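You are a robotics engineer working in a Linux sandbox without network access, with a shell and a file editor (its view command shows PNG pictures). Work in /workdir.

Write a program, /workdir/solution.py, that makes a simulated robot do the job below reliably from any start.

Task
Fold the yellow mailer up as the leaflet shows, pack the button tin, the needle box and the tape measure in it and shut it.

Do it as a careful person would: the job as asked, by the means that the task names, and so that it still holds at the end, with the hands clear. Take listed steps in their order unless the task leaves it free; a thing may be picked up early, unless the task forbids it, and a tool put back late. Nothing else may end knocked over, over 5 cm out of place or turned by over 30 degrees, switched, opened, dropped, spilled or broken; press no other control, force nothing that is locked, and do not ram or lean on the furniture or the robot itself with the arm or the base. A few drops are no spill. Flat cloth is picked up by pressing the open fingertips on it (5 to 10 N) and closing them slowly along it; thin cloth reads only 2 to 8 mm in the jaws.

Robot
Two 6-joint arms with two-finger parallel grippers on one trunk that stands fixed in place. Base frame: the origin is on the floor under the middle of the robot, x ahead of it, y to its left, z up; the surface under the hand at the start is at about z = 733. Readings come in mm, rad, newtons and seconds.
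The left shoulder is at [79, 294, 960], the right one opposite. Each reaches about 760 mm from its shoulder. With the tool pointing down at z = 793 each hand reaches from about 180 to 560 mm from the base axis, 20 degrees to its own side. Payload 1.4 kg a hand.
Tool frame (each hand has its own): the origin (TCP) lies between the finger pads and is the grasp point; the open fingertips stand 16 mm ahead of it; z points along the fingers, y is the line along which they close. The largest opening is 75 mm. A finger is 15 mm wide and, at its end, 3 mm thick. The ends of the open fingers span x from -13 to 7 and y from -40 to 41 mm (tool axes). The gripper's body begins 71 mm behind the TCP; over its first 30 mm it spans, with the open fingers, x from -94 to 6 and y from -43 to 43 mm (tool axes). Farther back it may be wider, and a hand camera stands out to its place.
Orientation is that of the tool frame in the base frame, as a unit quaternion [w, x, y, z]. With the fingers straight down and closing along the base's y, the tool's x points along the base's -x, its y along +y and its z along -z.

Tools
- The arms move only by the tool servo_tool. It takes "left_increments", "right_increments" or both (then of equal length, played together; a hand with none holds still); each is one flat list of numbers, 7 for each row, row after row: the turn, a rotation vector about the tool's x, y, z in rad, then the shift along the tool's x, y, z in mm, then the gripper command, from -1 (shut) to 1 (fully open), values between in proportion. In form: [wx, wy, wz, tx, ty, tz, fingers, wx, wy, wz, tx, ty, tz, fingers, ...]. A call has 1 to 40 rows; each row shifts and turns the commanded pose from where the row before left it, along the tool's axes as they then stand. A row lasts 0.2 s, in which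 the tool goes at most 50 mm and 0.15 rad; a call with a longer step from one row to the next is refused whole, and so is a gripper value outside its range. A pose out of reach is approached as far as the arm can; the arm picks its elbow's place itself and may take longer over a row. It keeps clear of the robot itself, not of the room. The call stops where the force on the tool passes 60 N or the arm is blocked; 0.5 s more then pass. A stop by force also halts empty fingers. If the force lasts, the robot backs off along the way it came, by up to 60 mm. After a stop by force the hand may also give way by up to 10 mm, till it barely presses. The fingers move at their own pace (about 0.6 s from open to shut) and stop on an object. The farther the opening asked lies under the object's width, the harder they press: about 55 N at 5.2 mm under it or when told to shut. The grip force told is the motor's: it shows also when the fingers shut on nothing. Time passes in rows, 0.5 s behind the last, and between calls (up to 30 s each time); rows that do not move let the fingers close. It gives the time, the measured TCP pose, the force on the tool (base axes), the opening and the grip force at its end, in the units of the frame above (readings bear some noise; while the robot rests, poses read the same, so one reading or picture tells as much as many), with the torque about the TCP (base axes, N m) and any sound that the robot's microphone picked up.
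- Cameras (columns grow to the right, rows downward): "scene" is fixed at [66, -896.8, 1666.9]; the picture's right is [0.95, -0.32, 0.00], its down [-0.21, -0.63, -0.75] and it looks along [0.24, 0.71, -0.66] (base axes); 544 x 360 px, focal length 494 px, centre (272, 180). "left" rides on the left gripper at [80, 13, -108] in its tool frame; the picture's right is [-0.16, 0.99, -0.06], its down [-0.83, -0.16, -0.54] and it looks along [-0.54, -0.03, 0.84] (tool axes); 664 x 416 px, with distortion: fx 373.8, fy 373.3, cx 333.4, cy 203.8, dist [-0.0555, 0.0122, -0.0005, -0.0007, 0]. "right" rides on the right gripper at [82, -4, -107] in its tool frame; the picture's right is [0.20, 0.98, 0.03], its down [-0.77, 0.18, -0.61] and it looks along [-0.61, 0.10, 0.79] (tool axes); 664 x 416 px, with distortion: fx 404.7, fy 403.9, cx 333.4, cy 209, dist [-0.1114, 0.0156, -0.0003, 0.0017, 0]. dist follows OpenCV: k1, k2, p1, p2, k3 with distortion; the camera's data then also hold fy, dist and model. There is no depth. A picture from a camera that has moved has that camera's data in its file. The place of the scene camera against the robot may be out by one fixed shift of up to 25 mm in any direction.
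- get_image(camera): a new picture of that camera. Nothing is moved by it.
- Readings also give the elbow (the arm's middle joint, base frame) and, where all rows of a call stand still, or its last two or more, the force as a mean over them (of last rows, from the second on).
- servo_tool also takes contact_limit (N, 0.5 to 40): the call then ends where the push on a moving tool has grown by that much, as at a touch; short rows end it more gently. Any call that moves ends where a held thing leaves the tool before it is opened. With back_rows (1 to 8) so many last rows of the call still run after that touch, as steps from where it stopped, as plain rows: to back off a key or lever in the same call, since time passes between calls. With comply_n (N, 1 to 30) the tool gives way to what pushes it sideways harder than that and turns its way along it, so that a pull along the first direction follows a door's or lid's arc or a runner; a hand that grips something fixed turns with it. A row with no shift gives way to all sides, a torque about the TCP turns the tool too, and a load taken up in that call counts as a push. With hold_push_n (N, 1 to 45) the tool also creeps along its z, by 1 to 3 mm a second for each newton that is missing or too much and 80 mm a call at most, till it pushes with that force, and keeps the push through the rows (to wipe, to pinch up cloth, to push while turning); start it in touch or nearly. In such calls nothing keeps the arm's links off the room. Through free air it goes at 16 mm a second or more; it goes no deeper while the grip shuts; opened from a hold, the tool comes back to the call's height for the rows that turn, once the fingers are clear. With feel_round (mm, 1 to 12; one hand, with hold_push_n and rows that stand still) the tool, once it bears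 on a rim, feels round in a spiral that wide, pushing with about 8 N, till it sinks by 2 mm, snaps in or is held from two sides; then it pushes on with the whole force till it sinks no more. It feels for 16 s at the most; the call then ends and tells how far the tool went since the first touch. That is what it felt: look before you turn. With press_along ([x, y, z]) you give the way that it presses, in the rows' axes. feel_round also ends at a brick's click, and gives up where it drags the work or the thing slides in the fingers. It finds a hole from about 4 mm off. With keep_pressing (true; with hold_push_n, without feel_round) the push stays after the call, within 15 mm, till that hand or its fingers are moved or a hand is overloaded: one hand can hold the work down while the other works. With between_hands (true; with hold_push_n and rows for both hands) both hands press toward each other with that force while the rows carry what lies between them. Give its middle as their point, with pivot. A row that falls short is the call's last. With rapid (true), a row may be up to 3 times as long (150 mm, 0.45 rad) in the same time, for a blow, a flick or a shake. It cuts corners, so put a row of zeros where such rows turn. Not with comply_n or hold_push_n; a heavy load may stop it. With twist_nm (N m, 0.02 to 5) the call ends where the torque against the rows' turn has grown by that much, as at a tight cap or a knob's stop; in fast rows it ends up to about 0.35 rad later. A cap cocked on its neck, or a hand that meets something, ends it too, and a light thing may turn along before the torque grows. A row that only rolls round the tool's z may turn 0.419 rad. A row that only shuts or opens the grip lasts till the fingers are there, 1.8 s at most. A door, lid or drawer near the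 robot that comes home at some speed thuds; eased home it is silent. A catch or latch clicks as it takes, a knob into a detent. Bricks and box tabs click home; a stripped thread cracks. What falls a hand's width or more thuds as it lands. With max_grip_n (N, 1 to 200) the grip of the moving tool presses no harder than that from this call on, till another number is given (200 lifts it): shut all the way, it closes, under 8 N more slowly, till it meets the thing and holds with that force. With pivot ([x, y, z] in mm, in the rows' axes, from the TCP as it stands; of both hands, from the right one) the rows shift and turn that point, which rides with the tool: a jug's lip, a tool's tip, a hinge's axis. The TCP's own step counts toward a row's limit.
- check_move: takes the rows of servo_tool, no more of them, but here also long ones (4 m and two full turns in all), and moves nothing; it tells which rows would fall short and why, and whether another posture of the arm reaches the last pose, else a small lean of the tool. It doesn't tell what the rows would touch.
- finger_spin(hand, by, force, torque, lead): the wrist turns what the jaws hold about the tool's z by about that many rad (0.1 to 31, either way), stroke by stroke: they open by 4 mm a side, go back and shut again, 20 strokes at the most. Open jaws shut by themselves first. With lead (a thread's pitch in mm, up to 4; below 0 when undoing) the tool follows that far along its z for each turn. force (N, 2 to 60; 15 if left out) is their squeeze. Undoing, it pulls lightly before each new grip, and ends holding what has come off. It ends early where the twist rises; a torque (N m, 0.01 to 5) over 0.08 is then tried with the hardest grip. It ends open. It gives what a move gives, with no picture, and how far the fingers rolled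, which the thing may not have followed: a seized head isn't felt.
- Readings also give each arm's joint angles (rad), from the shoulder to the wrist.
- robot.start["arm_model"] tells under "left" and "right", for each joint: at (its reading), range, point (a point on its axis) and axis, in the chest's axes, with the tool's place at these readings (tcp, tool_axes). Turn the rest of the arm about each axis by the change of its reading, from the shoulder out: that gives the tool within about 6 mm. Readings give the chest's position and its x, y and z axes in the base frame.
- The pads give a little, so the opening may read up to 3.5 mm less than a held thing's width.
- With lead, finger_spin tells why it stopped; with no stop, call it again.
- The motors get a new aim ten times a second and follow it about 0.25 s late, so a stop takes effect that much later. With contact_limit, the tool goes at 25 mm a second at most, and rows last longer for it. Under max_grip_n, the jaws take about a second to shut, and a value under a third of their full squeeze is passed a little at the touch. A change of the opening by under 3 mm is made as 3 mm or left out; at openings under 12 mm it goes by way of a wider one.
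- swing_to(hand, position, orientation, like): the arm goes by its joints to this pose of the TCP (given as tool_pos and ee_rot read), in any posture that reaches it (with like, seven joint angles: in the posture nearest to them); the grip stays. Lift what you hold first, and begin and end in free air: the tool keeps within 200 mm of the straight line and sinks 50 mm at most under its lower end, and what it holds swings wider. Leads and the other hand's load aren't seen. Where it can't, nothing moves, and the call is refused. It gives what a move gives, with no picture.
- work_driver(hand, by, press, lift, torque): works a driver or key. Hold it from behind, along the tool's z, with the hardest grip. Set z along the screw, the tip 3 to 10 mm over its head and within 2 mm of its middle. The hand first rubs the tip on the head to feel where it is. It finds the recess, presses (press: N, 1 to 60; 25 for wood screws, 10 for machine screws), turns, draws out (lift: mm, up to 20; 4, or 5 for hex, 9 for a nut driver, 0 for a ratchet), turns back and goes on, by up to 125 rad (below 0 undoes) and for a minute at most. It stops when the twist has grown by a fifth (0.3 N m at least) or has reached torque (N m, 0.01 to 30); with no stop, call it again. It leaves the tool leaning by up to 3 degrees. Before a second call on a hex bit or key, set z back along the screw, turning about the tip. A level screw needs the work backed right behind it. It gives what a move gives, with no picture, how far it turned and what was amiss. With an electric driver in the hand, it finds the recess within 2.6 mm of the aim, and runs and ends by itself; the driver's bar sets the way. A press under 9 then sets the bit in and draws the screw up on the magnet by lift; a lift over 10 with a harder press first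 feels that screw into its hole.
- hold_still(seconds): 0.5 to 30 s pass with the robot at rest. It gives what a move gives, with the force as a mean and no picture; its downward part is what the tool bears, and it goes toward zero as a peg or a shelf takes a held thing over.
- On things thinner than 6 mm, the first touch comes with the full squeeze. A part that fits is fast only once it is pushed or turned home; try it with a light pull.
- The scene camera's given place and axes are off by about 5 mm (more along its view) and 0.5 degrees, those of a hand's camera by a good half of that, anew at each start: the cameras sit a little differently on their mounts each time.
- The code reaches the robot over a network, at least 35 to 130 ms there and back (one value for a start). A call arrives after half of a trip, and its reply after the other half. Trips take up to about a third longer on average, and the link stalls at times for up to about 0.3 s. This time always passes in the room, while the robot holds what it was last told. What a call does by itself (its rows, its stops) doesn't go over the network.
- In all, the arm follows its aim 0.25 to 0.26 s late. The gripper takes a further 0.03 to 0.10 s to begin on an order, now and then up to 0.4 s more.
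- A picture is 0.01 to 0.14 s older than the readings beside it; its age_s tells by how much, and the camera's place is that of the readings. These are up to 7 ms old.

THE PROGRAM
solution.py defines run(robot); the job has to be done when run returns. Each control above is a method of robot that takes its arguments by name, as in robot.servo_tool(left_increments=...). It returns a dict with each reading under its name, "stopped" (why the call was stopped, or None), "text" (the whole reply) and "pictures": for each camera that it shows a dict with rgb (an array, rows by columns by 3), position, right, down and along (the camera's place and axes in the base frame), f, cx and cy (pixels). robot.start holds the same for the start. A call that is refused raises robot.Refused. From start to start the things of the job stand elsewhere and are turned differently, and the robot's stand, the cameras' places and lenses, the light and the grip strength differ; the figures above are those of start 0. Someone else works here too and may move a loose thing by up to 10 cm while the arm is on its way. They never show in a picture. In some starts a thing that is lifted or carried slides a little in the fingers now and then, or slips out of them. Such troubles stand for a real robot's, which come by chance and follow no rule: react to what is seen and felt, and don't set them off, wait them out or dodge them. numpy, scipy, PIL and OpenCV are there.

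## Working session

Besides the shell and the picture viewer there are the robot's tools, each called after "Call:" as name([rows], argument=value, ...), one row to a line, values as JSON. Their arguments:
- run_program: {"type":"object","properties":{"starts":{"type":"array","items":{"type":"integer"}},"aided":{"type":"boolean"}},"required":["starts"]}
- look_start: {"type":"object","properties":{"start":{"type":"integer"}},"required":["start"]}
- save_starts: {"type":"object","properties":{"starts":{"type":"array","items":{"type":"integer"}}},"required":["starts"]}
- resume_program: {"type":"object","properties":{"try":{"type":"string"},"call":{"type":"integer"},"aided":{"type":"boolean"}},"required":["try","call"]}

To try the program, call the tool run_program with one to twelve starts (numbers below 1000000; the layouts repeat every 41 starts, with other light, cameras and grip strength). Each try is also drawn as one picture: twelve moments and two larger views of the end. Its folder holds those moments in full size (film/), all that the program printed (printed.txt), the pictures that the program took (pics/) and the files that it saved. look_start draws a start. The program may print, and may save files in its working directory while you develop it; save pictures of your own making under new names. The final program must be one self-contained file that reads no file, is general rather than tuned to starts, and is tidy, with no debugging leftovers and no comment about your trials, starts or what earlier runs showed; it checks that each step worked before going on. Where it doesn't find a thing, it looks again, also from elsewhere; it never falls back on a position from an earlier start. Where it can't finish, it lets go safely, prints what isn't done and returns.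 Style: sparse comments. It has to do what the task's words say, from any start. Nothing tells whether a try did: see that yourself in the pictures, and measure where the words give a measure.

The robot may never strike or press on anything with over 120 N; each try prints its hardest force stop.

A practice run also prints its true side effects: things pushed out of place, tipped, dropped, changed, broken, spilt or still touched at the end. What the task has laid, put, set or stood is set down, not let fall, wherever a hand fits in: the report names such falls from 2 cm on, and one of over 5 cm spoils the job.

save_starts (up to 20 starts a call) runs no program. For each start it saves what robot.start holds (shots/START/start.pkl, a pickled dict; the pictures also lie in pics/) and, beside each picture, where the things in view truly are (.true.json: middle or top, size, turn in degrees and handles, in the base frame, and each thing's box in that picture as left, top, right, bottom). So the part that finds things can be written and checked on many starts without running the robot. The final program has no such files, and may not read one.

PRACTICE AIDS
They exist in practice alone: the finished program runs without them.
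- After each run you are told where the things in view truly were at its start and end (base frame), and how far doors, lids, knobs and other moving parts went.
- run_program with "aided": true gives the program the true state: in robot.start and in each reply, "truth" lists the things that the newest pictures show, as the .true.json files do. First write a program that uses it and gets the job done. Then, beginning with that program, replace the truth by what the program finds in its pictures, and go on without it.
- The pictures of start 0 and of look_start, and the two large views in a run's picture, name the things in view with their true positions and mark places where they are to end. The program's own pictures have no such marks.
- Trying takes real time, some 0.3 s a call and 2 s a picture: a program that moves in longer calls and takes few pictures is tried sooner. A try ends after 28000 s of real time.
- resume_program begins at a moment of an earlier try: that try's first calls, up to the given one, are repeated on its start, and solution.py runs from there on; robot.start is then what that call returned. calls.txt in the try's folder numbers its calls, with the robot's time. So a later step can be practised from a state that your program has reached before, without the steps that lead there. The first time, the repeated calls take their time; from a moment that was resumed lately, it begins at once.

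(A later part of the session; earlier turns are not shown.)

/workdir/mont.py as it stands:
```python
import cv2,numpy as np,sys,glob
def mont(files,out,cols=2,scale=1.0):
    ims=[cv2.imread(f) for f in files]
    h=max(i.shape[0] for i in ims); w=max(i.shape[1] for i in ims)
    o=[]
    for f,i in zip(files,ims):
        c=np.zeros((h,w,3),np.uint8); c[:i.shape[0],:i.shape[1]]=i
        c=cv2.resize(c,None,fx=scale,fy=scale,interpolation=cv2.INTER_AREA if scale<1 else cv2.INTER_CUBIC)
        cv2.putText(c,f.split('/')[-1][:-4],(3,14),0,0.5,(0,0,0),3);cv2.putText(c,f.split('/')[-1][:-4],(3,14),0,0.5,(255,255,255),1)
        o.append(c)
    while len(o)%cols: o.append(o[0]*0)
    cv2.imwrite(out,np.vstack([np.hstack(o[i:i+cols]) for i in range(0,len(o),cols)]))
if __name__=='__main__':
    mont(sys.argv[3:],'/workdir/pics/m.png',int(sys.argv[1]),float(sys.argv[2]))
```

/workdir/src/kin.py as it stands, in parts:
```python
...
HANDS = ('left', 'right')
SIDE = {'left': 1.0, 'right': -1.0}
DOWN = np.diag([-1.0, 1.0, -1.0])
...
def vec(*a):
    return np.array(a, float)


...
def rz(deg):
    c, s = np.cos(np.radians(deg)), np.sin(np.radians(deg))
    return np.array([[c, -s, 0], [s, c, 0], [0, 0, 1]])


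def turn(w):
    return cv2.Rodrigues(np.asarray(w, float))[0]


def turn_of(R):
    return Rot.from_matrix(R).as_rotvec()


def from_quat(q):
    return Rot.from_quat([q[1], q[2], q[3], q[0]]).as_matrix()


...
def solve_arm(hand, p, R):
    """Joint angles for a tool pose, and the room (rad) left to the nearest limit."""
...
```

Call:
run_program(starts=[5], aided=true)

```text
start 5: the program ran to its end; ended at 49 s after 53 calls; force stops 0; side effects: none; picture: runs/005_start5/film.png
truly, at the start (base frame, mm): yellow mailer middle [391.0, -244.0, 727.0], turned 21.0 degrees; button tin middle [266.0, 151.0, 737.0], turned 96.0 degrees; yellow mailer inside top [389.0, -241.0, 728.0], turned 21.0 degrees; needle box middle [343.0, 87.0, 735.0], turned 140.0 degrees; tape measure middle [327.0, -454.0, 735.0], turned 141.0 degrees; yellow mailer left wall top middle [245.0, -301.0, 727.0], turned to 0.0 degrees (shut 90.0, open 0.0); yellow mailer left outer wall middle [273.0, -290.0, 727.0], turned to -0.0 degrees (shut 90.0, open 0.0); yellow mailer left inner wall middle [216.0, -312.0, 727.0], turned to 0.0 degrees (shut 90.0, open 0.0); yellow mailer tuck flap middle [300.0, -9.0, 727.0], turned to -0.0 degrees (shut 90.0, open 0.0); yellow mailer left front ear middle [309.0, -367.0, 727.0], turned to -0.0 degrees (shut 90.0, open 0.0); yellow mailer left back ear middle [247.0, -208.0, 727.0], turned to 0.0 degrees (shut 90.0, open 0.0); yellow mailer lid middle [329.0, -84.0, 727.0], turned to -0.0 degrees (shut 90.0, open 0.0); yellow mailer left lid wing middle [229.0, -122.0, 727.0], turned to 0.0 degrees (shut 90.0, open 0.0); yellow mailer front wall middle [422.0, -325.0, 727.0], turned to 0.0 degrees (shut 90.0, open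 0.0); yellow mailer right lid wing middle [428.0, -44.0, 727.0], turned to 0.0 degrees (shut 90.0, open 0.0); yellow mailer back wall middle [360.0, -163.0, 727.0], turned to -0.0 degrees (shut 90.0, open 0.0)
truly, at the end (base frame, mm): yellow mailer middle [391.0, -244.0, 727.0], turned 21.0 degrees; button tin middle [266.0, 151.0, 737.0], turned 96.0 degrees; yellow mailer inside top [390.0, -240.0, 728.0], turned 21.0 degrees; needle box middle [343.0, 87.0, 735.0], turned 140.0 degrees; tape measure middle [327.0, -454.0, 735.0], turned 141.0 degrees; yellow mailer front wall middle [422.0, -325.0, 727.0], turned to 0.0 degrees (shut 90.0, open 0.0); yellow mailer back wall middle [360.0, -163.0, 727.0], turned to -0.0 degrees (shut 90.0, open 0.0); yellow mailer left outer wall middle [274.0, -290.0, 727.0], turned to 0.0 degrees (shut 90.0, open 0.0); yellow mailer right outer wall middle [508.0, -199.0, 727.0], turned to 0.0 degrees (shut 90.0, open 0.0); yellow mailer left front ear middle [309.0, -367.0, 727.0], turned to 0.0 degrees (shut 90.0, open 0.0); yellow mailer left back ear middle [247.0, -208.0, 727.0], turned to 0.0 degrees (shut 90.0, open 0.0); yellow mailer right front ear middle [535.0, -280.0, 727.0], turned to 0.0 degrees (shut 90.0, open 0.0); yellow mailer left wall top middle [245.0, -301.0, 727.0], turned to -0.0 degrees (shut 90.0, open 0.0); yellow mailer right back ear middle [473.0, -121.0, 727.0], turned to 0.0 degrees (shut 90.0, open 0.0); yellow mailer right wall top middle [537.0, -188.0, 727.0], turned to -0.0 degrees (shut 90.0, open 0.0); yellow mailer lid middle [329.0, -84.0, 727.0], turned to 0.0 degrees (shut 90.0, open 0.0)
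truly, parts that move: yellow mailer left wall top turns from 90 (shut) to 0 (open) degrees: 0 at the start, 0 to 0 on the way, -0 at the end; yellow mailer left outer wall turns from 90 (shut) to 0 (open) degrees: -0 at the start, -0 to -0 on the way, 0 at the end; yellow mailer left inner wall turns from 90 (shut) to 0 (open) degrees: 0 at the start, 0 to 0 on the way, 0 at the end; yellow mailer tuck flap turns from 90 (shut) to 0 (open) degrees: -0 at the start, -0 to -0 on the way, -0 at the end; yellow mailer left front ear turns from 90 (shut) to 0 (open) degrees: -0 at the start, -0 to -0 on the way, 0 at the end; yellow mailer left back ear turns from 90 (shut) to 0 (open) degrees: 0 at the start, 0 to 0 on the way, 0 at the end; yellow mailer lid turns from 90 (shut) to 0 (open) degrees: -0 at the start, -0 to -0 on the way, 0 at the end; yellow mailer left lid wing turns from 90 (shut) to 0 (open) degrees: 0 at the start, 0 to 0 on the way, 0 at the end
1.3, -0.6, 17.2] None 38.0 []
left [273.9  11.8 974. ] 0.14 -> [-1.8  0.  -1.9] [0.34 0.11 0.  ] [0.8, -1.2, 0.3] None 39.3 []
right [ 400. -250.  729.] 0.98 -> [-9.8 -1.9 12.9] [-0.46  0.8   0.34] [-1.2, -0.4, 18.0] None 40.1 []
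right [ 400. -250.  732.] 0.97 -> [-9.8 -1.9 10.2] [-0.46  0.8   0.34] [-1.7, -1.4, 14.8] None 40.9 []
right [ 400. -250.  738.] 0.96 -> [-9.8 -1.6  4.5] [-0.46  0.8   0.34] [-0.5, -0.7, 14.6] None 41.6 []
right [ 400. -250.  744.] 0.94 -> [-10.   -1.5  -1.2] [-0.46  0.69  0.34] [1.7, 0.4, 8.3] None 42.4 []
right [ 400. -250.  750.] 0.92 -> [-9.8 -1.9 -6.9] [-0.46  0.69  0.34] [1.2, 0.5, 7.8] None 43.2 []
right [ 400. -250.  756.] 0.9 -> [ -9.7  -2.  -12.5] [-0.34  0.57  0.34] [1.6, -0.9, 3.1] None 44.0 []
right [ 400. -250.  770.] 0.86 -> [ -9.6  -1.1 -18.7] [-0.34  0.23  0.34] [4.1, -0.8, -2.3] None 44.8 []
right [ 400. -250.  730.] 0.98 -> [-8.  -1.5 12.1] [-0.23 -0.23  0.23] [-3.5, -1.5, 18.4] None 45.8 []
right [ 400. -250.  770.] 0.86 -> [-10.4  -2.5 -18.4] [-0.34  0.34  0.23] [1.9, 0.6, -2.1] None 46.8 []
right [ 400. -250.  730.] 0.98 -> [-11.   -2.6  17.1] [-0.34  0.23  0.23] [-0.2, 0.4, 0.0] stopped in row 1 (right hand): the force on the tool changed by as much as was asked; the commanded pose now lies on the row's line, as far along as the tool got 48.0 ["stopped in row 1 (right hand): the force on the tool changed by as much as was asked; the commanded pose now lies on the row's line, as far along as the tool got"]
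t: 48.0
left_tool_pos: [271.8, 11.7, 972.0]
left_ee_rot: [-0.001, 0.001, 1.0, 0.004]
left_force: [-0.4, 0.3, -0.2]
left_wrist_torque: [-0.01, 0.0, 0.0]
left_opening: 0.0
left_grasp_force: 37.9
left_joint angles: [0.846, 0.452, 0.0, 1.3, 1.395, 1.574, 0.846]
left_elbow: [150.0, 198.2, 1197.2]
right_tool_pos: [389.0, -252.6, 747.1]
right_ee_rot: [-0.002, -0.002, 1.0, -0.003]
right_force: [-0.2, 0.4, 0.0]
right_wrist_torque: [-0.03, -0.01, 0.0]
right_opening: 0.0
right_grasp_force: 40.2
right_joint angles: [0.129, 0.714, 0.0, 1.85, 0.581, 1.576, 0.126]
right_elbow: [251.1, -275.0, 1160.0]
right joints allow a turn about the tool's z of: [1.92, -2.269]
chest position: [0.0, -0.0, 959.9]
chest axes: [[1.0, 0.0, 0.0], [0.0, 1.0, 0.0], [0.0, 0.0, 1.0]]
stopped in row 1 (right hand): the force on the tool changed by as much as was asked; the commanded pose now lies on the row's line, as far along as the tool got
right [ 400. -250.  770.] 0.86 -> [-12.4  -1.6  16.5] [-0.34  0.34  0.34] [2.3, 0.1, -3.2] None 49.0 []
```

```bash
cd /workdir; d=$(ls -d runs/* | tail -1); cat $d/printed.txt; python3 mont.py 2 1.2 $(ls $d/pics/*.png | tail -4); python3 -c "
import cv2; cv2.imwrite('pics/m.png',cv2.imread('pics/m.png')[::-1,::-1])"
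```

```text
right [ 560. -150.  900.] 0.8 -> [-1.3 -0.8  0.6] [0.07 0.2  0.14] [-0.1, 0.4, 1.9] None 3.7 []
right [ 620. -150. 1000.] -0.15 -> [ -8.5  -0.2 -12.6] [-0.07 -0.53 -0.14] [-3.5, -0.4, -0.8] None 5.3 []
right [ 560. -280.  900.] 1.04 -> [-11.2  -0.4 -19.7] [-0.22  0.56 -0.07] [4.4, 1.1, 0.7] None 7.4 []
right [ 620. -280. 1000.] 0.05 -> [ -9.7   0.4 -14.8] [-0.11 -0.28 -0.03] [-10.2, 0.3, -2.6] None 9.1 []
right [ 400. -250.  900.] 0.42 -> [ -9.1  -1.6 -20.2] [-0.23  0.23  0.  ] [-3.0, -0.6, -1.0] None 11.8 []
right [ 400. -250.  900.] 0.42 -> [ -9.1  -0.5 -20. ] [-0.23  0.23  0.23] [0.4, -0.7, -0.7] None 12.6 []
right [ 400.5 -250.   900. ] 0.42 -> [ -9.6  -0.5 -20. ] [-0.23  0.23  0.23] [1.7, -0.5, -0.7] None 13.3 []
right [ 401. -250.  900.] 0.42 -> [-10.5  -0.8 -19.8] [-0.23  0.23  0.23] [0.9, -0.1, -1.5] None 14.1 []
right [ 401.5 -250.   900. ] 0.42 -> [-10.4  -0.3 -19.4] [-0.23  0.23  0.23] [-4.7, -0.6, -0.9] None 14.9 []
right [ 402. -250.  900.] 0.42 -> [-10.6  -1.  -18.4] [-0.23  0.23  0.11] [0.8, 1.0, 0.0] None 15.7 []
right [ 402.5 -250.   900. ] 0.42 -> [-10.1  -1.  -17.5] [-0.34  0.    0.11] [-0.9, 0.2, -0.8] None 16.5 []
right [ 403. -250.  900.] 0.42 -> [-10.6  -1.  -17.5] [-0.34  0.    0.11] [-1.2, 0.4, -0.8] None 17.3 []
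right [ 403.5 -250.   900. ] 0.42 -> [ -9.5  -0.8 -16.2] [-0.34 -0.23  0.11] [-0.1, 0.2, -0.9] None 18.1 []
right [ 404. -250.  900.] 0.42 -> [-10.   -0.8 -16.2] [-0.34 -0.23  0.11] [0.1, -0.1, -0.5] None 18.9 []
right [ 404.5 -250.   900. ] 0.41 -> [ -9.1  -1.5 -15.4] [-0.23 -0.34  0.  ] [-5.1, 0.5, -0.8] None 19.6 []
right [ 400. -250.  880.] 0.49 -> [ -9.1  -1.  -14.1] [-0.34 -0.23  0.11] [3.2, 0.8, 1.2] None 20.4 []
right [ 400. -250.  900.] 0.42 -> [-10.8  -2.5 -20.3] [-0.46  0.46  0.11] [-1.5, -0.1, -1.6] None 21.2 []
right [ 400. -250.  880.] 0.49 -> [ -8.2  -2.2 -13.5] [-0.23 -0.46  0.11] [2.0, 1.2, 1.1] None 22.0 []
right [ 400. -250.  900.] 0.42 -> [-11.5  -1.7 -20.3] [-0.46  0.57  0.23] [-1.9, -0.5, -1.5] None 22.8 []
right [ 400. -250.  880.] 0.49 -> [ -7.5  -1.8 -13.6] [-0.23 -0.46  0.11] [-0.8, -0.3, 2.4] None 23.6 []
right [ 400. -250.  900.] 0.42 -> [-11.6  -2.3 -21.1] [-0.46  0.57  0.11] [-1.9, -0.4, -0.4] None 24.4 []
right [ 400. -250.  880.] 0.49 -> [ -9.2  -0.8 -13.2] [-0.23 -0.46  0.34] [0.3, 0.1, 1.4] None 25.2 []
right [ 400. -250.  900.] 0.42 -> [-12.1  -0.6 -20.1] [-0.34  0.34  0.34] [3.7, 0.6, -0.7] None 26.0 []
right [ 400. -250.  770.] 0.86 -> [ -8.9  -1.6 -13.5] [-0.34 -0.34  0.34] [-2.6, -0.6, 2.1] None 27.7 []
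right [ 400. -250.  756.] 0.9 -> [-10.   -3.  -12.6] [-0.34 -0.23  0.23] [-0.5, 1.4, 1.1] None 28.5 []
right [ 400. -250.  753.] 0.91 -> [-10.2  -2.5  -9.8] [-0.34 -0.23  0.23] [-0.6, 0.0, 2.6] None 29.3 []
right [ 400. -250.  750.] 0.92 -> [-10.2  -2.3  -7. ] [-0.34 -0.11  0.23] [-1.5, -0.7, 6.9] None 30.1 []
right [ 400. -250.  747.] 0.93 -> [-10.2  -2.2  -4.1] [-0.34 -0.11  0.23] [-2.0, -0.7, 7.8] None 30.9 []
right [ 400. -250.  744.] 0.94 -> [-10.2  -1.5  -1.3] [-0.34  0.    0.34] [-1.9, -0.8, 10.2] None 31.7 []
right [ 400. -250.  741.] 0.95 -> [-10.1  -1.9   1.6] [-0.34  0.11  0.34] [-2.2, -0.7, 11.5] None 32.5 []
right [ 400. -250.  738.] 0.96 -> [-10.2  -1.7   4.4] [-0.23  0.23  0.34] [-2.7, -0.5, 12.1] None 33.3 []
right [ 400. -250.  735.] 0.96 -> [-10.1  -1.8   7.2] [-0.23  0.34  0.34] [-2.8, -1.3, 14.1] None 34.0 []
right [ 400. -250.  732.] 0.97 -> [-9.9 -1.9 10. ] [-0.34  0.46  0.34] [-2.9, -0.1, 16.0] None 34.8 []
right [ 400. -250.  729.] 0.98 -> [-9.9 -1.6 12.8] [-0.46  0.8   0.34] [-3.1, -0.9, 17.8] None 35.6 []
right [ 400. -250.  729.] 0.98 -> [-9.8 -1.9 12.9] [-0.46  0.8   0.34] [-2.4, -2.0, 17.2] None 36.4 []
right [ 400. -250.  729.] 0.98 -> [-9.8 -1.9 12.9] [-0.46  0.8   0.34] [-1.6, -0.5, 17.6] None 37.2 []
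right [ 400. -250.  729.] 0.98 -> [-9.8 -1.9 12.9] [-0.46  0.8   0.34] [-1.3, -0.6, 17.2] None 38.0 []
left [273.9  11.8 974. ] 0.14 -> [-1.8  0.  -1.9] [0.34 0.11 0.  ] [0.8, -1.2, 0.3] None 39.3 []
right [ 400. -250.  729.] 0.98 -> [-9.8 -1.9 12.9] [-0.46  0.8   0.34] [-1.2, -0.4, 18.0] None 40.1 []
right [ 400. -250.  732.] 0.97 -> [-9.8 -1.9 10.2] [-0.46  0.8   0.34] [-1.7, -1.4, 14.8] None 40.9 []
right [ 400. -250.  738.] 0.96 -> [-9.8 -1.6  4.5] [-0.46  0.8   0.34] [-0.5, -0.7, 14.6] None 41.6 []
right [ 400. -250.  744.] 0.94 -> [-10.   -1.5  -1.2] [-0.46  0.69  0.34] [1.7, 0.4, 8.3] None 42.4 []
right [ 400. -250.  750.] 0.92 -> [-9.8 -1.9 -6.9] [-0.46  0.69  0.34] [1.2, 0.5, 7.8] None 43.2 []
right [ 400. -250.  756.] 0.9 -> [ -9.7  -2.  -12.5] [-0.34  0.57  0.34] [1.6, -0.9, 3.1] None 44.0 []
right [ 400. -250.  770.] 0.86 -> [ -9.6  -1.1 -18.7] [-0.34  0.23  0.34] [4.1, -0.8, -2.3] None 44.8 []
right [ 400. -250.  730.] 0.98 -> [-8.  -1.5 12.1] [-0.23 -0.23  0.23] [-3.5, -1.5, 18.4] None 45.8 []
right [ 400. -250.  770.] 0.86 -> [-10.4  -2.5 -18.4] [-0.34  0.34  0.23] [1.9, 0.6, -2.1] None 46.8 []
right [ 400. -250.  730.] 0.98 -> [-11.   -2.6  17.1] [-0.34  0.23  0.23] [-0.2, 0.4, 0.0] stopped in row 1 (right hand): the force on the tool changed by as much as was asked; the commanded pose now lies on the row's line, as far along as the tool got 48.0 ["stopped in row 1 (right hand): the force on the tool changed by as much as was asked; the commanded pose now lies on the row's line, as far along as the tool got"]
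t: 48.0
left_tool_pos: [271.8, 11.7, 972.0]
left_ee_rot: [-0.001, 0.001, 1.0, 0.004]
left_force: [-0.4, 0.3, -0.2]
left_wrist_torque: [-0.01, 0.0, 0.0]
left_opening: 0.0
left_grasp_force: 37.9
left_joint angles: [0.846, 0.452, 0.0, 1.3, 1.395, 1.574, 0.846]
left_elbow: [150.0, 198.2, 1197.2]
right_tool_pos: [389.0, -252.6, 747.1]
right_ee_rot: [-0.002, -0.002, 1.0, -0.003]
right_force: [-0.2, 0.4, 0.0]
right_wrist_torque: [-0.03, -0.01, 0.0]
right_opening: 0.0
right_grasp_force: 40.2
right_joint angles: [0.129, 0.714, 0.0, 1.85, 0.581, 1.576, 0.126]
right_elbow: [251.1, -275.0, 1160.0]
right joints allow a turn about the tool's z of: [1.92, -2.269]
chest position: [0.0, -0.0, 959.9]
chest axes: [[1.0, 0.0, 0.0], [0.0, 1.0, 0.0], [0.0, 0.0, 1.0]]
stopped in row 1 (right hand): the force on the tool changed by as much as was asked; the commanded pose now lies on the row's line, as far along as the tool got
right [ 400. -250.  770.] 0.86 -> [-12.4  -1.6  16.5] [-0.34  0.34  0.34] [2.3, 0.1, -3.2] None 49.0 []
```

View /workdir/pics/m.png

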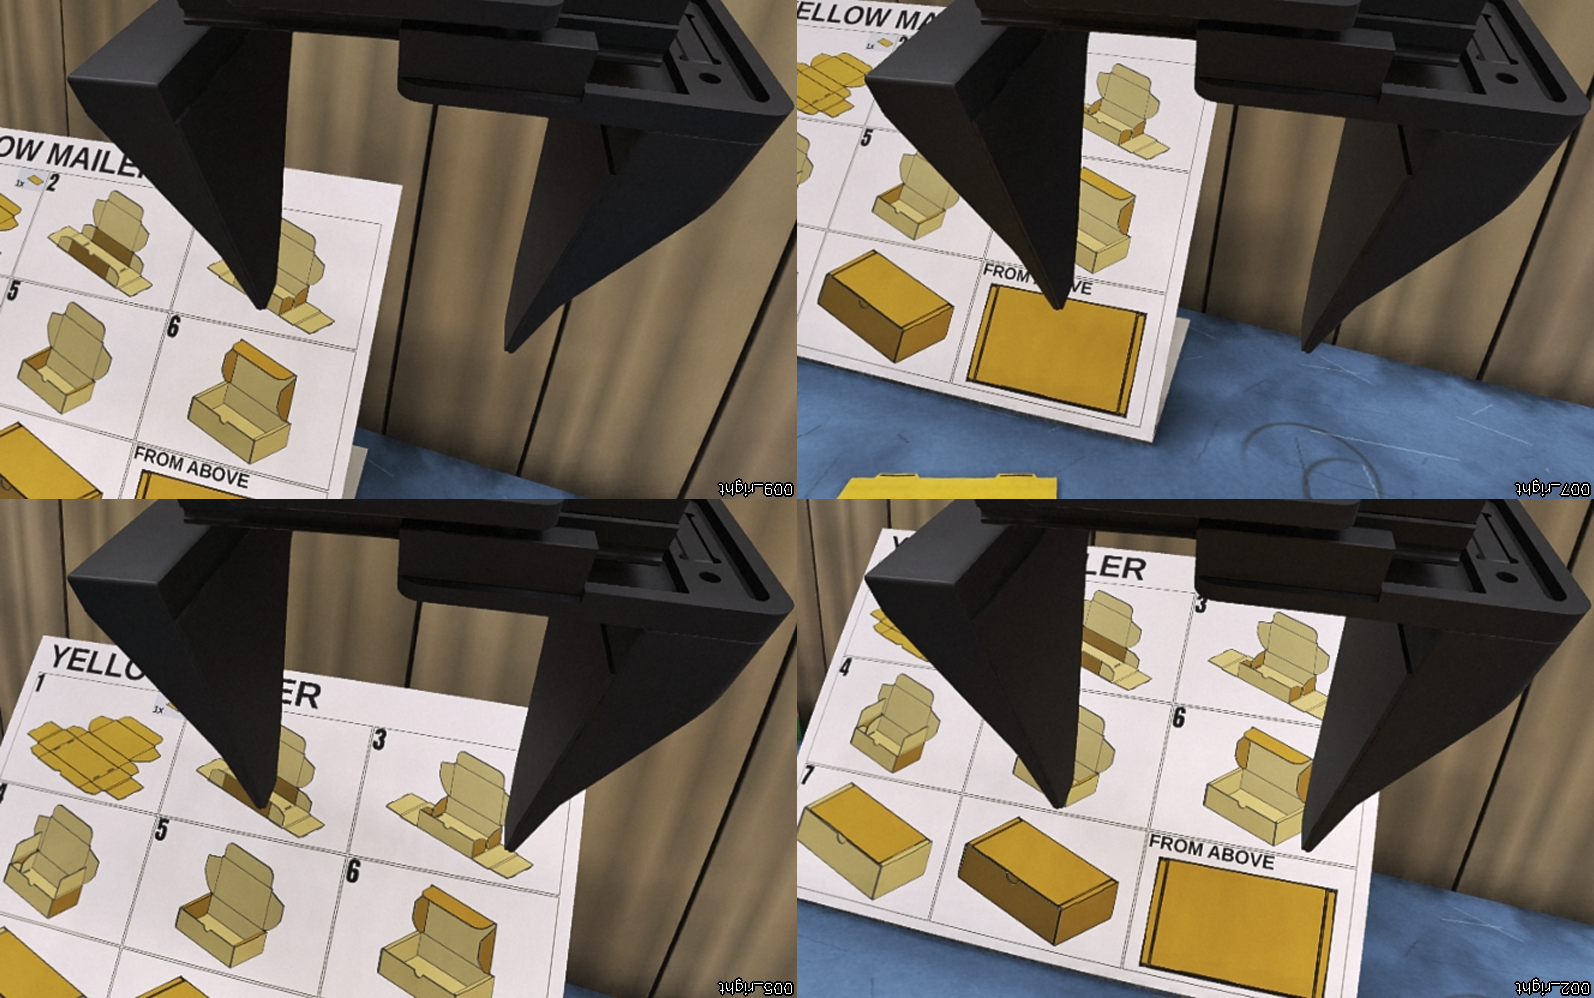

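```bash
cd /workdir
cat > src/rig0.py <<'E'
np.set_printoptions(precision=2,suppress=True,linewidth=200)
import pickle
class Rig:
    def __init__(s,robot):
        s.robot=robot; s.last=robot.start; s.log=[]
        s.cmd={h:(np.array(robot.start[h+'_tool_pos']),from_quat(robot.start[h+'_ee_rot'])) for h in HANDS}
        s.g={h:robot.start[h+'_opening']/37.5-1 for h in HANDS}
    def line(s,h,p,R,g,v=25):
        p0,R0=s.cmd[h]; w=turn_of(R0.T@R)
        n=int(max(1,np.ceil(np.linalg.norm(p-p0)/v),np.ceil(np.linalg.norm(w)/0.12)))
        return [(p0+(p-p0)*i/n,R0@turn(w*i/n),g) for i in range(1,n+1)]
    def play(s,paths,**kw):
        n=max(map(len,paths.values()))
        for k in range(0,n,40):
            a={}
            for h,path in paths.items():
                rows=[]
                for i in range(k,min(n,k+40)):
                    p,R,g=path[min(i,len(path)-1)];p0,R0=s.cmd[h]
                    rows+=list(turn_of(R0.T@R))+list(R0.T@(p-p0))+[np.clip(g,-1,1)]
                    s.cmd[h]=(p,R);s.g[h]=g
                a[h+'_increments']=[float(x) for x in rows]
            s.last=s.robot.servo_tool(**a,**kw)
            ex=[l for l in s.last['text'].split('\n') if not l.startswith(('left','right','chest','t:','truth'))]
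            if ex: print(ex)
    def shot(s,c):
        r=s.robot.get_image(camera=c)
        s.log.append(dict(cam=c,pic=r['pictures'][c],truth=r.get('truth'),read={k:v for k,v in s.last.items() if k not in('pictures','truth')},cmd=dict(s.cmd)))
        return r
    def save(s): pickle.dump(s.log,open('log.pkl','wb'))
E
cat > src/e2.py <<'E'
def run(robot):
    g=Rig(robot); rng=np.random.default_rng(1)
    m=[t for t in robot.start['truth'] if t['name']=='yellow mailer'][0]; c=np.array(m['centre'])
    g.play({h:g.line(h,vec(300,SIDE[h]*420,930),DOWN,-1) for h in HANDS})
    g.shot('scene')
    for h in HANDS:
        n=0
        while n<26:
            p=c+vec(rng.uniform(-100,120),rng.uniform(-150,150),rng.uniform(60,170))
            t=rng.uniform(-45,45,2)
            R=turn(np.radians([t[0],t[1],0]))@rz(-SIDE[h]*40+rng.uniform(-100,100))@DOWN
            if (p+R@vec(90,0,-108))[2]<c[2]+110: continue
            cam=p+R@vec(82,0,-108); al=R@vec(-.6,0,.8)
            if al[2]>-0.5: continue
            hit=cam+al*(c[2]-cam[2])/al[2]
            if np.linalg.norm(hit-c-vec(50,0,0))>130: continue
            path=g.line(h,p,R,[-1,-1,1,0][n%4],35)
            if min(solve_arm(h,a,b)[1] for a,b,_ in path)<0.08: continue
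            g.play({h:path+[path[-1]]*3}); g.shot(h); n+=1
            if n%6==0: g.shot('scene')
        g.play({h:g.line(h,vec(330,SIDE[h]*400,900),DOWN,-1)})
    g.save()
    print(robot.check_move(left_increments=[0,0,0,0,0,0,-1])['text'])
    print(robot.check_move(left_increments=[0,0,0,-900,0,0,-1])['text'])
E
cat src/kin.py src/rig0.py src/e2.py > solution.py
```

```text
(no output)
```

Call:
run_program(starts=[38,13,37], aided=true)

```text
start 38: the program ran to its end; ended at 196 s after 118 calls; force stops 0; side effects: none; picture: runs/006_start38/film.png
truly, at the start (base frame, mm): yellow mailer middle [373.0, -48.0, 729.0], turned -87.0 degrees; button tin middle [579.0, 210.0, 740.0], turned 8.0 degrees; yellow mailer inside top [377.0, -48.0, 731.0], turned -87.0 degrees; needle box middle [559.0, 324.0, 737.0], turned -50.0 degrees; tape measure middle [541.0, -204.0, 737.0], turned 99.0 degrees; yellow mailer right inner wall middle [381.0, -235.0, 729.0], turned to 0.0 degrees (shut 90.0, open 0.0); yellow mailer right wall top middle [380.0, -205.0, 729.0], turned to 0.0 degrees (shut 90.0, open 0.0); yellow mailer right front ear middle [293.0, -173.0, 729.0], turned to -0.0 degrees (shut 90.0, open 0.0); yellow mailer right outer wall middle [379.0, -174.0, 729.0], turned to -0.0 degrees (shut 90.0, open 0.0); yellow mailer right back ear middle [464.0, -165.0, 729.0], turned to 0.0 degrees (shut 90.0, open 0.0); yellow mailer left inner wall middle [365.0, 139.0, 729.0], turned to 0.0 degrees (shut 90.0, open 0.0)
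truly, at the end (base frame, mm): yellow mailer middle [373.0, -48.0, 729.0], turned -87.0 degrees; button tin middle [579.0, 210.0, 740.0], turned 8.0 degrees; yellow mailer inside top [377.0, -48.0, 731.0], turned -87.0 degrees; needle box middle [559.0, 324.0, 737.0], turned -50.0 degrees; tape measure middle [541.0, -204.0, 737.0], turned 99.0 degrees; yellow mailer right inner wall middle [381.0, -235.0, 729.0], turned to 0.0 degrees (shut 90.0, open 0.0); yellow mailer right wall top middle [380.0, -205.0, 729.0], turned to 0.0 degrees (shut 90.0, open 0.0); yellow mailer right front ear middle [293.0, -173.0, 729.0], turned to -0.0 degrees (shut 90.0, open 0.0); yellow mailer right outer wall middle [379.0, -174.0, 729.0], turned to -0.0 degrees (shut 90.0, open 0.0); yellow mailer left inner wall middle [365.0, 139.0, 729.0], turned to 0.0 degrees (shut 90.0, open 0.0); yellow mailer right back ear middle [464.0, -165.0, 729.0], turned to 0.0 degrees (shut 90.0, open 0.0); yellow mailer left wall top middle [366.0, 108.0, 729.0], turned to 0.0 degrees (shut 90.0, open 0.0); yellow mailer left outer wall middle [368.0, 78.0, 729.0], turned to -0.0 degrees (shut 90.0, open 0.0); yellow mailer left front ear middle [283.0, 69.0, 729.0], turned to -0.0 degrees (shut 90.0, open 0.0); yellow mailer right lid wing middle [551.0, -148.0, 729.0], turned to 0.0 degrees (shut 90.0, open 0.0); yellow mailer left back ear middle [453.0, 76.0, 729.0], turned to 0.0 degrees (shut 90.0, open 0.0)
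truly, parts that move: yellow mailer right inner wall turns from 90 (shut) to 0 (open) degrees: 0 at the start, 0 to 0 on the way, 0 at the end; yellow mailer right wall top turns from 90 (shut) to 0 (open) degrees: 0 at the start, 0 to 0 on the way, 0 at the end; yellow mailer right front ear turns from 90 (shut) to 0 (open) degrees: -0 at the start, -0 to -0 on the way, -0 at the end; yellow mailer right outer wall turns from 90 (shut) to 0 (open) degrees: -0 at the start, -0 to -0 on the way, -0 at the end; yellow mailer right back ear turns from 90 (shut) to 0 (open) degrees: 0 at the start, 0 to 0 on the way, 0 at the end; yellow mailer left inner wall turns from 90 (shut) to 0 (open) degrees: 0 at the start, 0 to 0 on the way, 0 at the end; yellow mailer left wall top turns from 90 (shut) to 0 (open) degrees: 0 at the start, 0 to 0 on the way, 0 at the end; yellow mailer left outer wall turns from 90 (shut) to 0 (open) degrees: -0 at the start, -0 to -0 on the way, -0 at the end
every row is in reach
left hand would fall short: row 1 (row 1: joint 4 at its end (1 is at the shoulder); short by 723.0 mm and 0.0 rad; no clear posture reaches the last pose from here)

start 13: the program ran to its end; ended at 191 s after 118 calls; force stops 0; side effects: none; picture: runs/006_start13/film.png
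truly, at the start (base frame, mm): yellow mailer middle [421.0, -17.0, 739.0], turned -89.0 degrees; button tin middle [678.0, -290.0, 748.0], turned -78.0 degrees; yellow mailer inside top [425.0, -17.0, 740.0], turned -89.0 degrees; needle box middle [534.0, 245.0, 747.0], turned -121.0 degrees; tape measure middle [425.0, 371.0, 747.0], turned 58.0 degrees; yellow mailer right front ear middle [339.0, -140.0, 739.0], turned to -0.0 degrees (shut 90.0, open 0.0); yellow mailer left inner wall middle [417.0, 170.0, 739.0], turned to 0.0 degrees (shut 90.0, open 0.0); yellow mailer left wall top middle [417.0, 139.0, 739.0], turned to 0.0 degrees (shut 90.0, open 0.0); yellow mailer left front ear middle [333.0, 101.0, 739.0], turned to -0.0 degrees (shut 90.0, open 0.0); yellow mailer front wall middle [335.0, -20.0, 739.0], turned to 0.0 degrees (shut 90.0, open 0.0); yellow mailer left outer wall middle [418.0, 109.0, 739.0], turned to -0.0 degrees (shut 90.0, open 0.0); yellow mailer right outer wall middle [425.0, -143.0, 739.0], turned to -0.0 degrees (shut 90.0, open 0.0); yellow mailer right wall top middle [425.0, -174.0, 739.0], turned to 0.0 degrees (shut 90.0, open 0.0); yellow mailer right inner wall middle [426.0, -204.0, 739.0], turned to 0.0 degrees (shut 90.0, open 0.0); yellow mailer left back ear middle [503.0, 106.0, 739.0], turned to 0.0 degrees (shut 90.0, open 0.0); yellow mailer right back ear middle [510.0, -136.0, 739.0], turned to 0.0 degrees (shut 90.0, open 0.0)
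truly, at the end (base frame, mm): yellow mailer middle [421.0, -17.0, 739.0], turned -89.0 degrees; button tin middle [678.0, -290.0, 748.0], turned -78.0 degrees; yellow mailer inside top [425.0, -17.0, 740.0], turned -89.0 degrees; needle box middle [534.0, 245.0, 747.0], turned -121.0 degrees; tape measure middle [425.0, 371.0, 747.0], turned 58.0 degrees; yellow mailer right inner wall middle [426.0, -204.0, 739.0], turned to 0.0 degrees (shut 90.0, open 0.0); yellow mailer left inner wall middle [417.0, 170.0, 739.0], turned to 0.0 degrees (shut 90.0, open 0.0); yellow mailer right wall top middle [425.0, -174.0, 739.0], turned to 0.0 degrees (shut 90.0, open 0.0); yellow mailer right front ear middle [339.0, -140.0, 739.0], turned to -0.0 degrees (shut 90.0, open 0.0); yellow mailer left wall top middle [417.0, 139.0, 739.0], turned to 0.0 degrees (shut 90.0, open 0.0); yellow mailer right outer wall middle [425.0, -143.0, 739.0], turned to -0.0 degrees (shut 90.0, open 0.0); yellow mailer left front ear middle [333.0, 101.0, 739.0], turned to -0.0 degrees (shut 90.0, open 0.0); yellow mailer left outer wall middle [418.0, 109.0, 739.0], turned to -0.0 degrees (shut 90.0, open 0.0); yellow mailer right back ear middle [510.0, -136.0, 739.0], turned to 0.0 degrees (shut 90.0, open 0.0); yellow mailer left back ear middle [503.0, 106.0, 739.0], turned to 0.0 degrees (shut 90.0, open 0.0); yellow mailer front wall middle [335.0, -20.0, 739.0], turned to 0.0 degrees (shut 90.0, open 0.0)
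truly, parts that move: yellow mailer right front ear turns from 90 (shut) to 0 (open) degrees: -0 at the start, -0 to -0 on the way, -0 at the end; yellow mailer left inner wall turns from 90 (shut) to 0 (open) degrees: 0 at the start, 0 to 0 on the way, 0 at the end; yellow mailer left wall top turns from 90 (shut) to 0 (open) degrees: 0 at the start, 0 to 0 on the way, 0 at the end; yellow mailer left front ear turns from 90 (shut) to 0 (open) degrees: -0 at the start, -0 to -0 on the way, -0 at the end; yellow mailer front wall turns from 90 (shut) to 0 (open) degrees: 0 at the start, 0 to 0 on the way, 0 at the end; yellow mailer left outer wall turns from 90 (shut) to 0 (open) degrees: -0 at the start, -0 to -0 on the way, -0 at the end; yellow mailer right outer wall turns from 90 (shut) to 0 (open) degrees: -0 at the start, -0 to -0 on the way, -0 at the end; yellow mailer right wall top turns from 90 (shut) to 0 (open) degrees: 0 at the start, 0 to 0 on the way, 0 at the end
every row is in reach
left hand would fall short: row 1 (row 1: joint 4 at its end (1 is at the shoulder); short by 721.0 mm and 0.0 rad; no clear posture reaches the last pose from here)

start 37: the program ran to its end; ended at 205 s after 118 calls; force stops 0; side effects: none; picture: runs/006_start37/film.png
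truly, at the start (base frame, mm): yellow mailer middle [350.0, -85.0, 741.0], turned -92.0 degrees; button tin middle [355.0, 258.0, 751.0], turned 73.0 degrees; yellow mailer inside top [354.0, -86.0, 742.0], turned -92.0 degrees; needle box middle [380.0, -393.0, 750.0], turned -5.0 degrees; tape measure middle [513.0, 229.0, 748.0], turned -30.0 degrees; yellow mailer left front ear middle [268.0, 38.0, 741.0], turned to -0.0 degrees (shut 90.0, open 0.0); yellow mailer left wall top middle [355.0, 71.0, 741.0], turned to 0.0 degrees (shut 90.0, open 0.0); yellow mailer left outer wall middle [354.0, 41.0, 741.0], turned to -0.0 degrees (shut 90.0, open 0.0); yellow mailer left inner wall middle [356.0, 102.0, 741.0], turned to 0.0 degrees (shut 90.0, open 0.0); yellow mailer right front ear middle [261.0, -203.0, 741.0], turned to -0.0 degrees (shut 90.0, open 0.0); yellow mailer right outer wall middle [346.0, -211.0, 741.0], turned to -0.0 degrees (shut 90.0, open 0.0); yellow mailer front wall middle [264.0, -83.0, 741.0], turned to 0.0 degrees (shut 90.0, open 0.0); yellow mailer right wall top middle [345.0, -242.0, 741.0], turned to 0.0 degrees (shut 90.0, open 0.0); yellow mailer right inner wall middle [344.0, -272.0, 741.0], turned to 0.0 degrees (shut 90.0, open 0.0); yellow mailer left back ear middle [439.0, 33.0, 741.0], turned to 0.0 degrees (shut 90.0, open 0.0); yellow mailer right back ear middle [431.0, -209.0, 741.0], turned to 0.0 degrees (shut 90.0, open 0.0)
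truly, at the end (base frame, mm): yellow mailer middle [350.0, -85.0, 741.0], turned -92.0 degrees; button tin middle [355.0, 258.0, 751.0], turned 73.0 degrees; yellow mailer inside top [354.0, -86.0, 742.0], turned -92.0 degrees; needle box middle [380.0, -393.0, 750.0], turned -5.0 degrees; yellow mailer right inner wall middle [344.0, -272.0, 741.0], turned to 0.0 degrees (shut 90.0, open 0.0); yellow mailer right wall top middle [345.0, -242.0, 741.0], turned to 0.0 degrees (shut 90.0, open 0.0); yellow mailer right outer wall middle [346.0, -211.0, 741.0], turned to -0.0 degrees (shut 90.0, open 0.0); yellow mailer right front ear middle [261.0, -203.0, 741.0], turned to -0.0 degrees (shut 90.0, open 0.0); yellow mailer right back ear middle [431.0, -209.0, 741.0], turned to 0.0 degrees (shut 90.0, open 0.0); yellow mailer right lid wing middle [519.0, -198.0, 741.0], turned to 0.0 degrees (shut 90.0, open 0.0); yellow mailer left inner wall middle [356.0, 102.0, 741.0], turned to 0.0 degrees (shut 90.0, open 0.0); yellow mailer front wall middle [264.0, -83.0, 741.0], turned to 0.0 degrees (shut 90.0, open 0.0); yellow mailer left wall top middle [355.0, 71.0, 741.0], turned to 0.0 degrees (shut 90.0, open 0.0); yellow mailer back wall middle [436.0, -88.0, 741.0], turned to -0.0 degrees (shut 90.0, open 0.0); yellow mailer left outer wall middle [354.0, 41.0, 741.0], turned to -0.0 degrees (shut 90.0, open 0.0); yellow mailer left front ear middle [268.0, 38.0, 741.0], turned to -0.0 degrees (shut 90.0, open 0.0)
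truly, parts that move: yellow mailer left front ear turns from 90 (shut) to 0 (open) degrees: -0 at the start, -0 to -0 on the way, -0 at the end; yellow mailer left wall top turns from 90 (shut) to 0 (open) degrees: 0 at the start, 0 to 0 on the way, 0 at the end; yellow mailer left outer wall turns from 90 (shut) to 0 (open) degrees: -0 at the start, -0 to -0 on the way, -0 at the end; yellow mailer left inner wall turns from 90 (shut) to 0 (open) degrees: 0 at the start, 0 to 0 on the way, 0 at the end; yellow mailer right front ear turns from 90 (shut) to 0 (open) degrees: -0 at the start, -0 to -0 on the way, -0 at the end; yellow mailer right outer wall turns from 90 (shut) to 0 (open) degrees: -0 at the start, -0 to -0 on the way, -0 at the end; yellow mailer front wall turns from 90 (shut) to 0 (open) degrees: 0 at the start, 0 to 0 on the way, 0 at the end; yellow mailer right wall top turns from 90 (shut) to 0 (open) degrees: 0 at the start, 0 to 0 on the way, 0 at the end
every row is in reach
left hand would fall short: row 1 (row 1: joint 4 at its end (1 is at the shoulder); short by 721.0 mm and 0.0 rad; no clear posture reaches the last pose from here)
```

```bash
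cd /workdir; ls runs; d=$(ls -d runs/* | tail -1); ls $d; python3 mont.py 5 0.48 $(ls $d/pics/*.png | head -34 | tail -30)
```

```text
004_start0
005_start5
006_start13
006_start37
006_start38
calls.txt
film
film.png
log.pkl
pics
printed.txt
solution.py
```

View /workdir/pics/m.png

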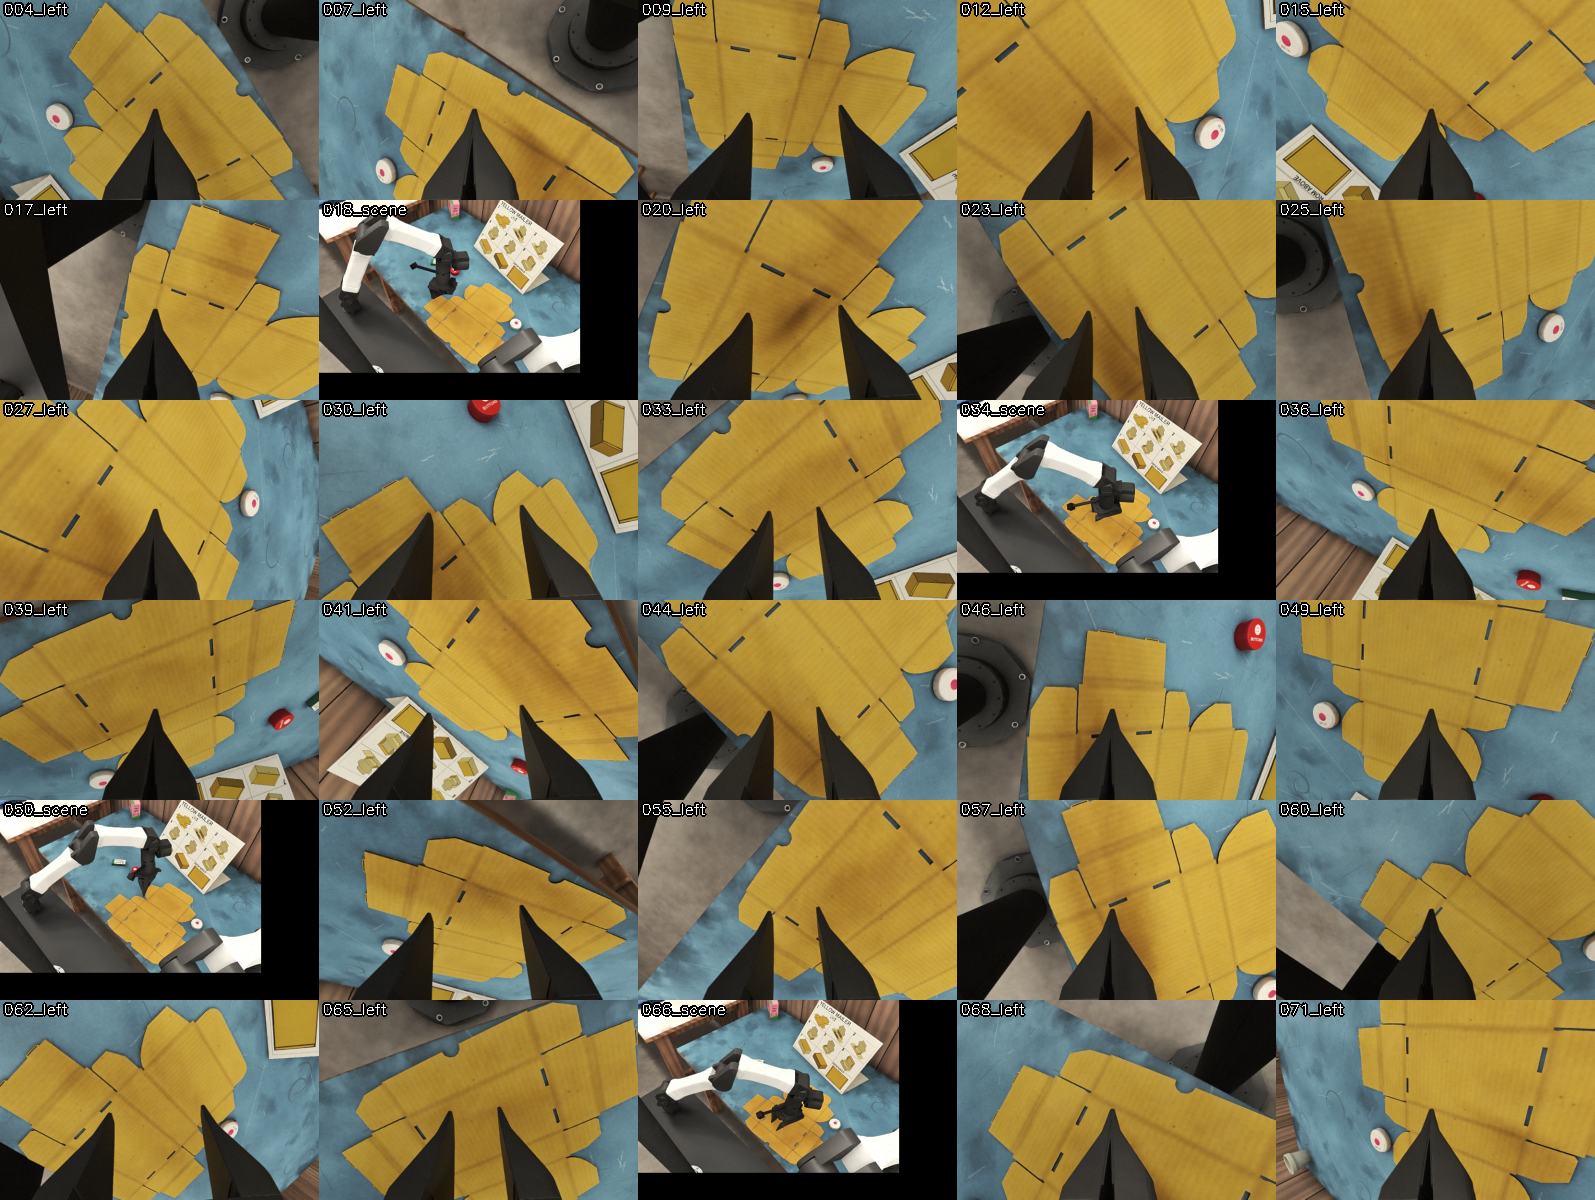

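```bash
cd /workdir; cat > src/cam.py <<'E'


class View:
    """A picture with its lens; p and R (columns right, down, along) are the camera's pose as told."""

    def __init__(self, pic):
        self.rgb = np.ascontiguousarray(pic['rgb'], np.uint8)
        self.h, self.w = self.rgb.shape[:2]
        self.f = vec(pic['f'], pic.get('fy', pic['f']))
        self.c = vec(pic['cx'] - 0.5, pic['cy'] - 0.5)
        self.dist = np.array(pic.get('dist', [0] * 5), float)
        self.p = np.array(pic['position'], float)
        self.R = Rot.from_matrix(np.array([pic['right'], pic['down'], pic['along']]).T).as_matrix()

    def pixels(self, X):
        """Pixels of points in the camera's axes, and whether they lie in the picture."""
        z = np.maximum(X[..., 2], 1.0)
        x, y = X[..., 0] / z, X[..., 1] / z
        k1, k2, p1, p2, k3 = self.dist
        r2 = np.minimum(x * x + y * y, 2.0)
        k = 1 + r2 * (k1 + r2 * (k2 + r2 * k3))
        uv = np.stack([x * k + 2 * p1 * x * y + p2 * (r2 + 2 * x * x),
                       y * k + p1 * (r2 + 2 * y * y) + 2 * p2 * x * y], -1) * self.f + self.c
        seen = (X[..., 2] > 20) & (r2 < 2) & (uv > 2).all(-1) & (uv < vec(self.w, self.h) - 3).all(-1)
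        return uv, seen

    def rays(self, uv):
        K = np.array([[self.f[0], 0, self.c[0]], [0, self.f[1], self.c[1]], [0, 0, 1]])
        stop = (cv2.TERM_CRITERIA_COUNT, 20, 0)
        xy = cv2.undistortPointsIter(np.asarray(uv, float).reshape(-1, 1, 2), K, self.dist, None, None, stop)
        return np.c_[xy[:, 0], np.ones(len(xy))]
E
cat > t4.py <<'E'
import pickle
exec(open('src/kin.py').read()+open('src/cam.py').read())
L=pickle.load(open('runs/006_start37/log.pkl','rb'))
c=vec(350,-85,742);Rm=rz(-92)
out=[]
for e in [L[i] for i in (0,1,3,6,8,13)]:
    v=View(e['pic'])
    X,Y=np.meshgrid(np.arange(-260,260.),np.arange(320,-160.,-1))
    P=np.stack([X,Y,X*0],-1)@Rm.T+c
    uv,ok=v.pixels((P-v.p)@v.R)
    im=cv2.remap(v.rgb[:,:,::-1],uv.astype('f4'),None,1)*ok[...,None].astype('u1')
    im=np.ascontiguousarray(im)
    for x in (-214,-153,-98,98,153,214): cv2.line(im,(260+x,0),(260+x,480),(0,0,255))
    for y in (-113,-59,59,114,229,277): cv2.line(im,(0,320-y),(520,320-y),(0,0,255))
    out.append(im)
cv2.imwrite('pics/m.png',np.vstack([np.hstack(out[i*3:i*3+3]) for i in range(2)]))
E
python3 t4.py
```

```text
(no output)
```

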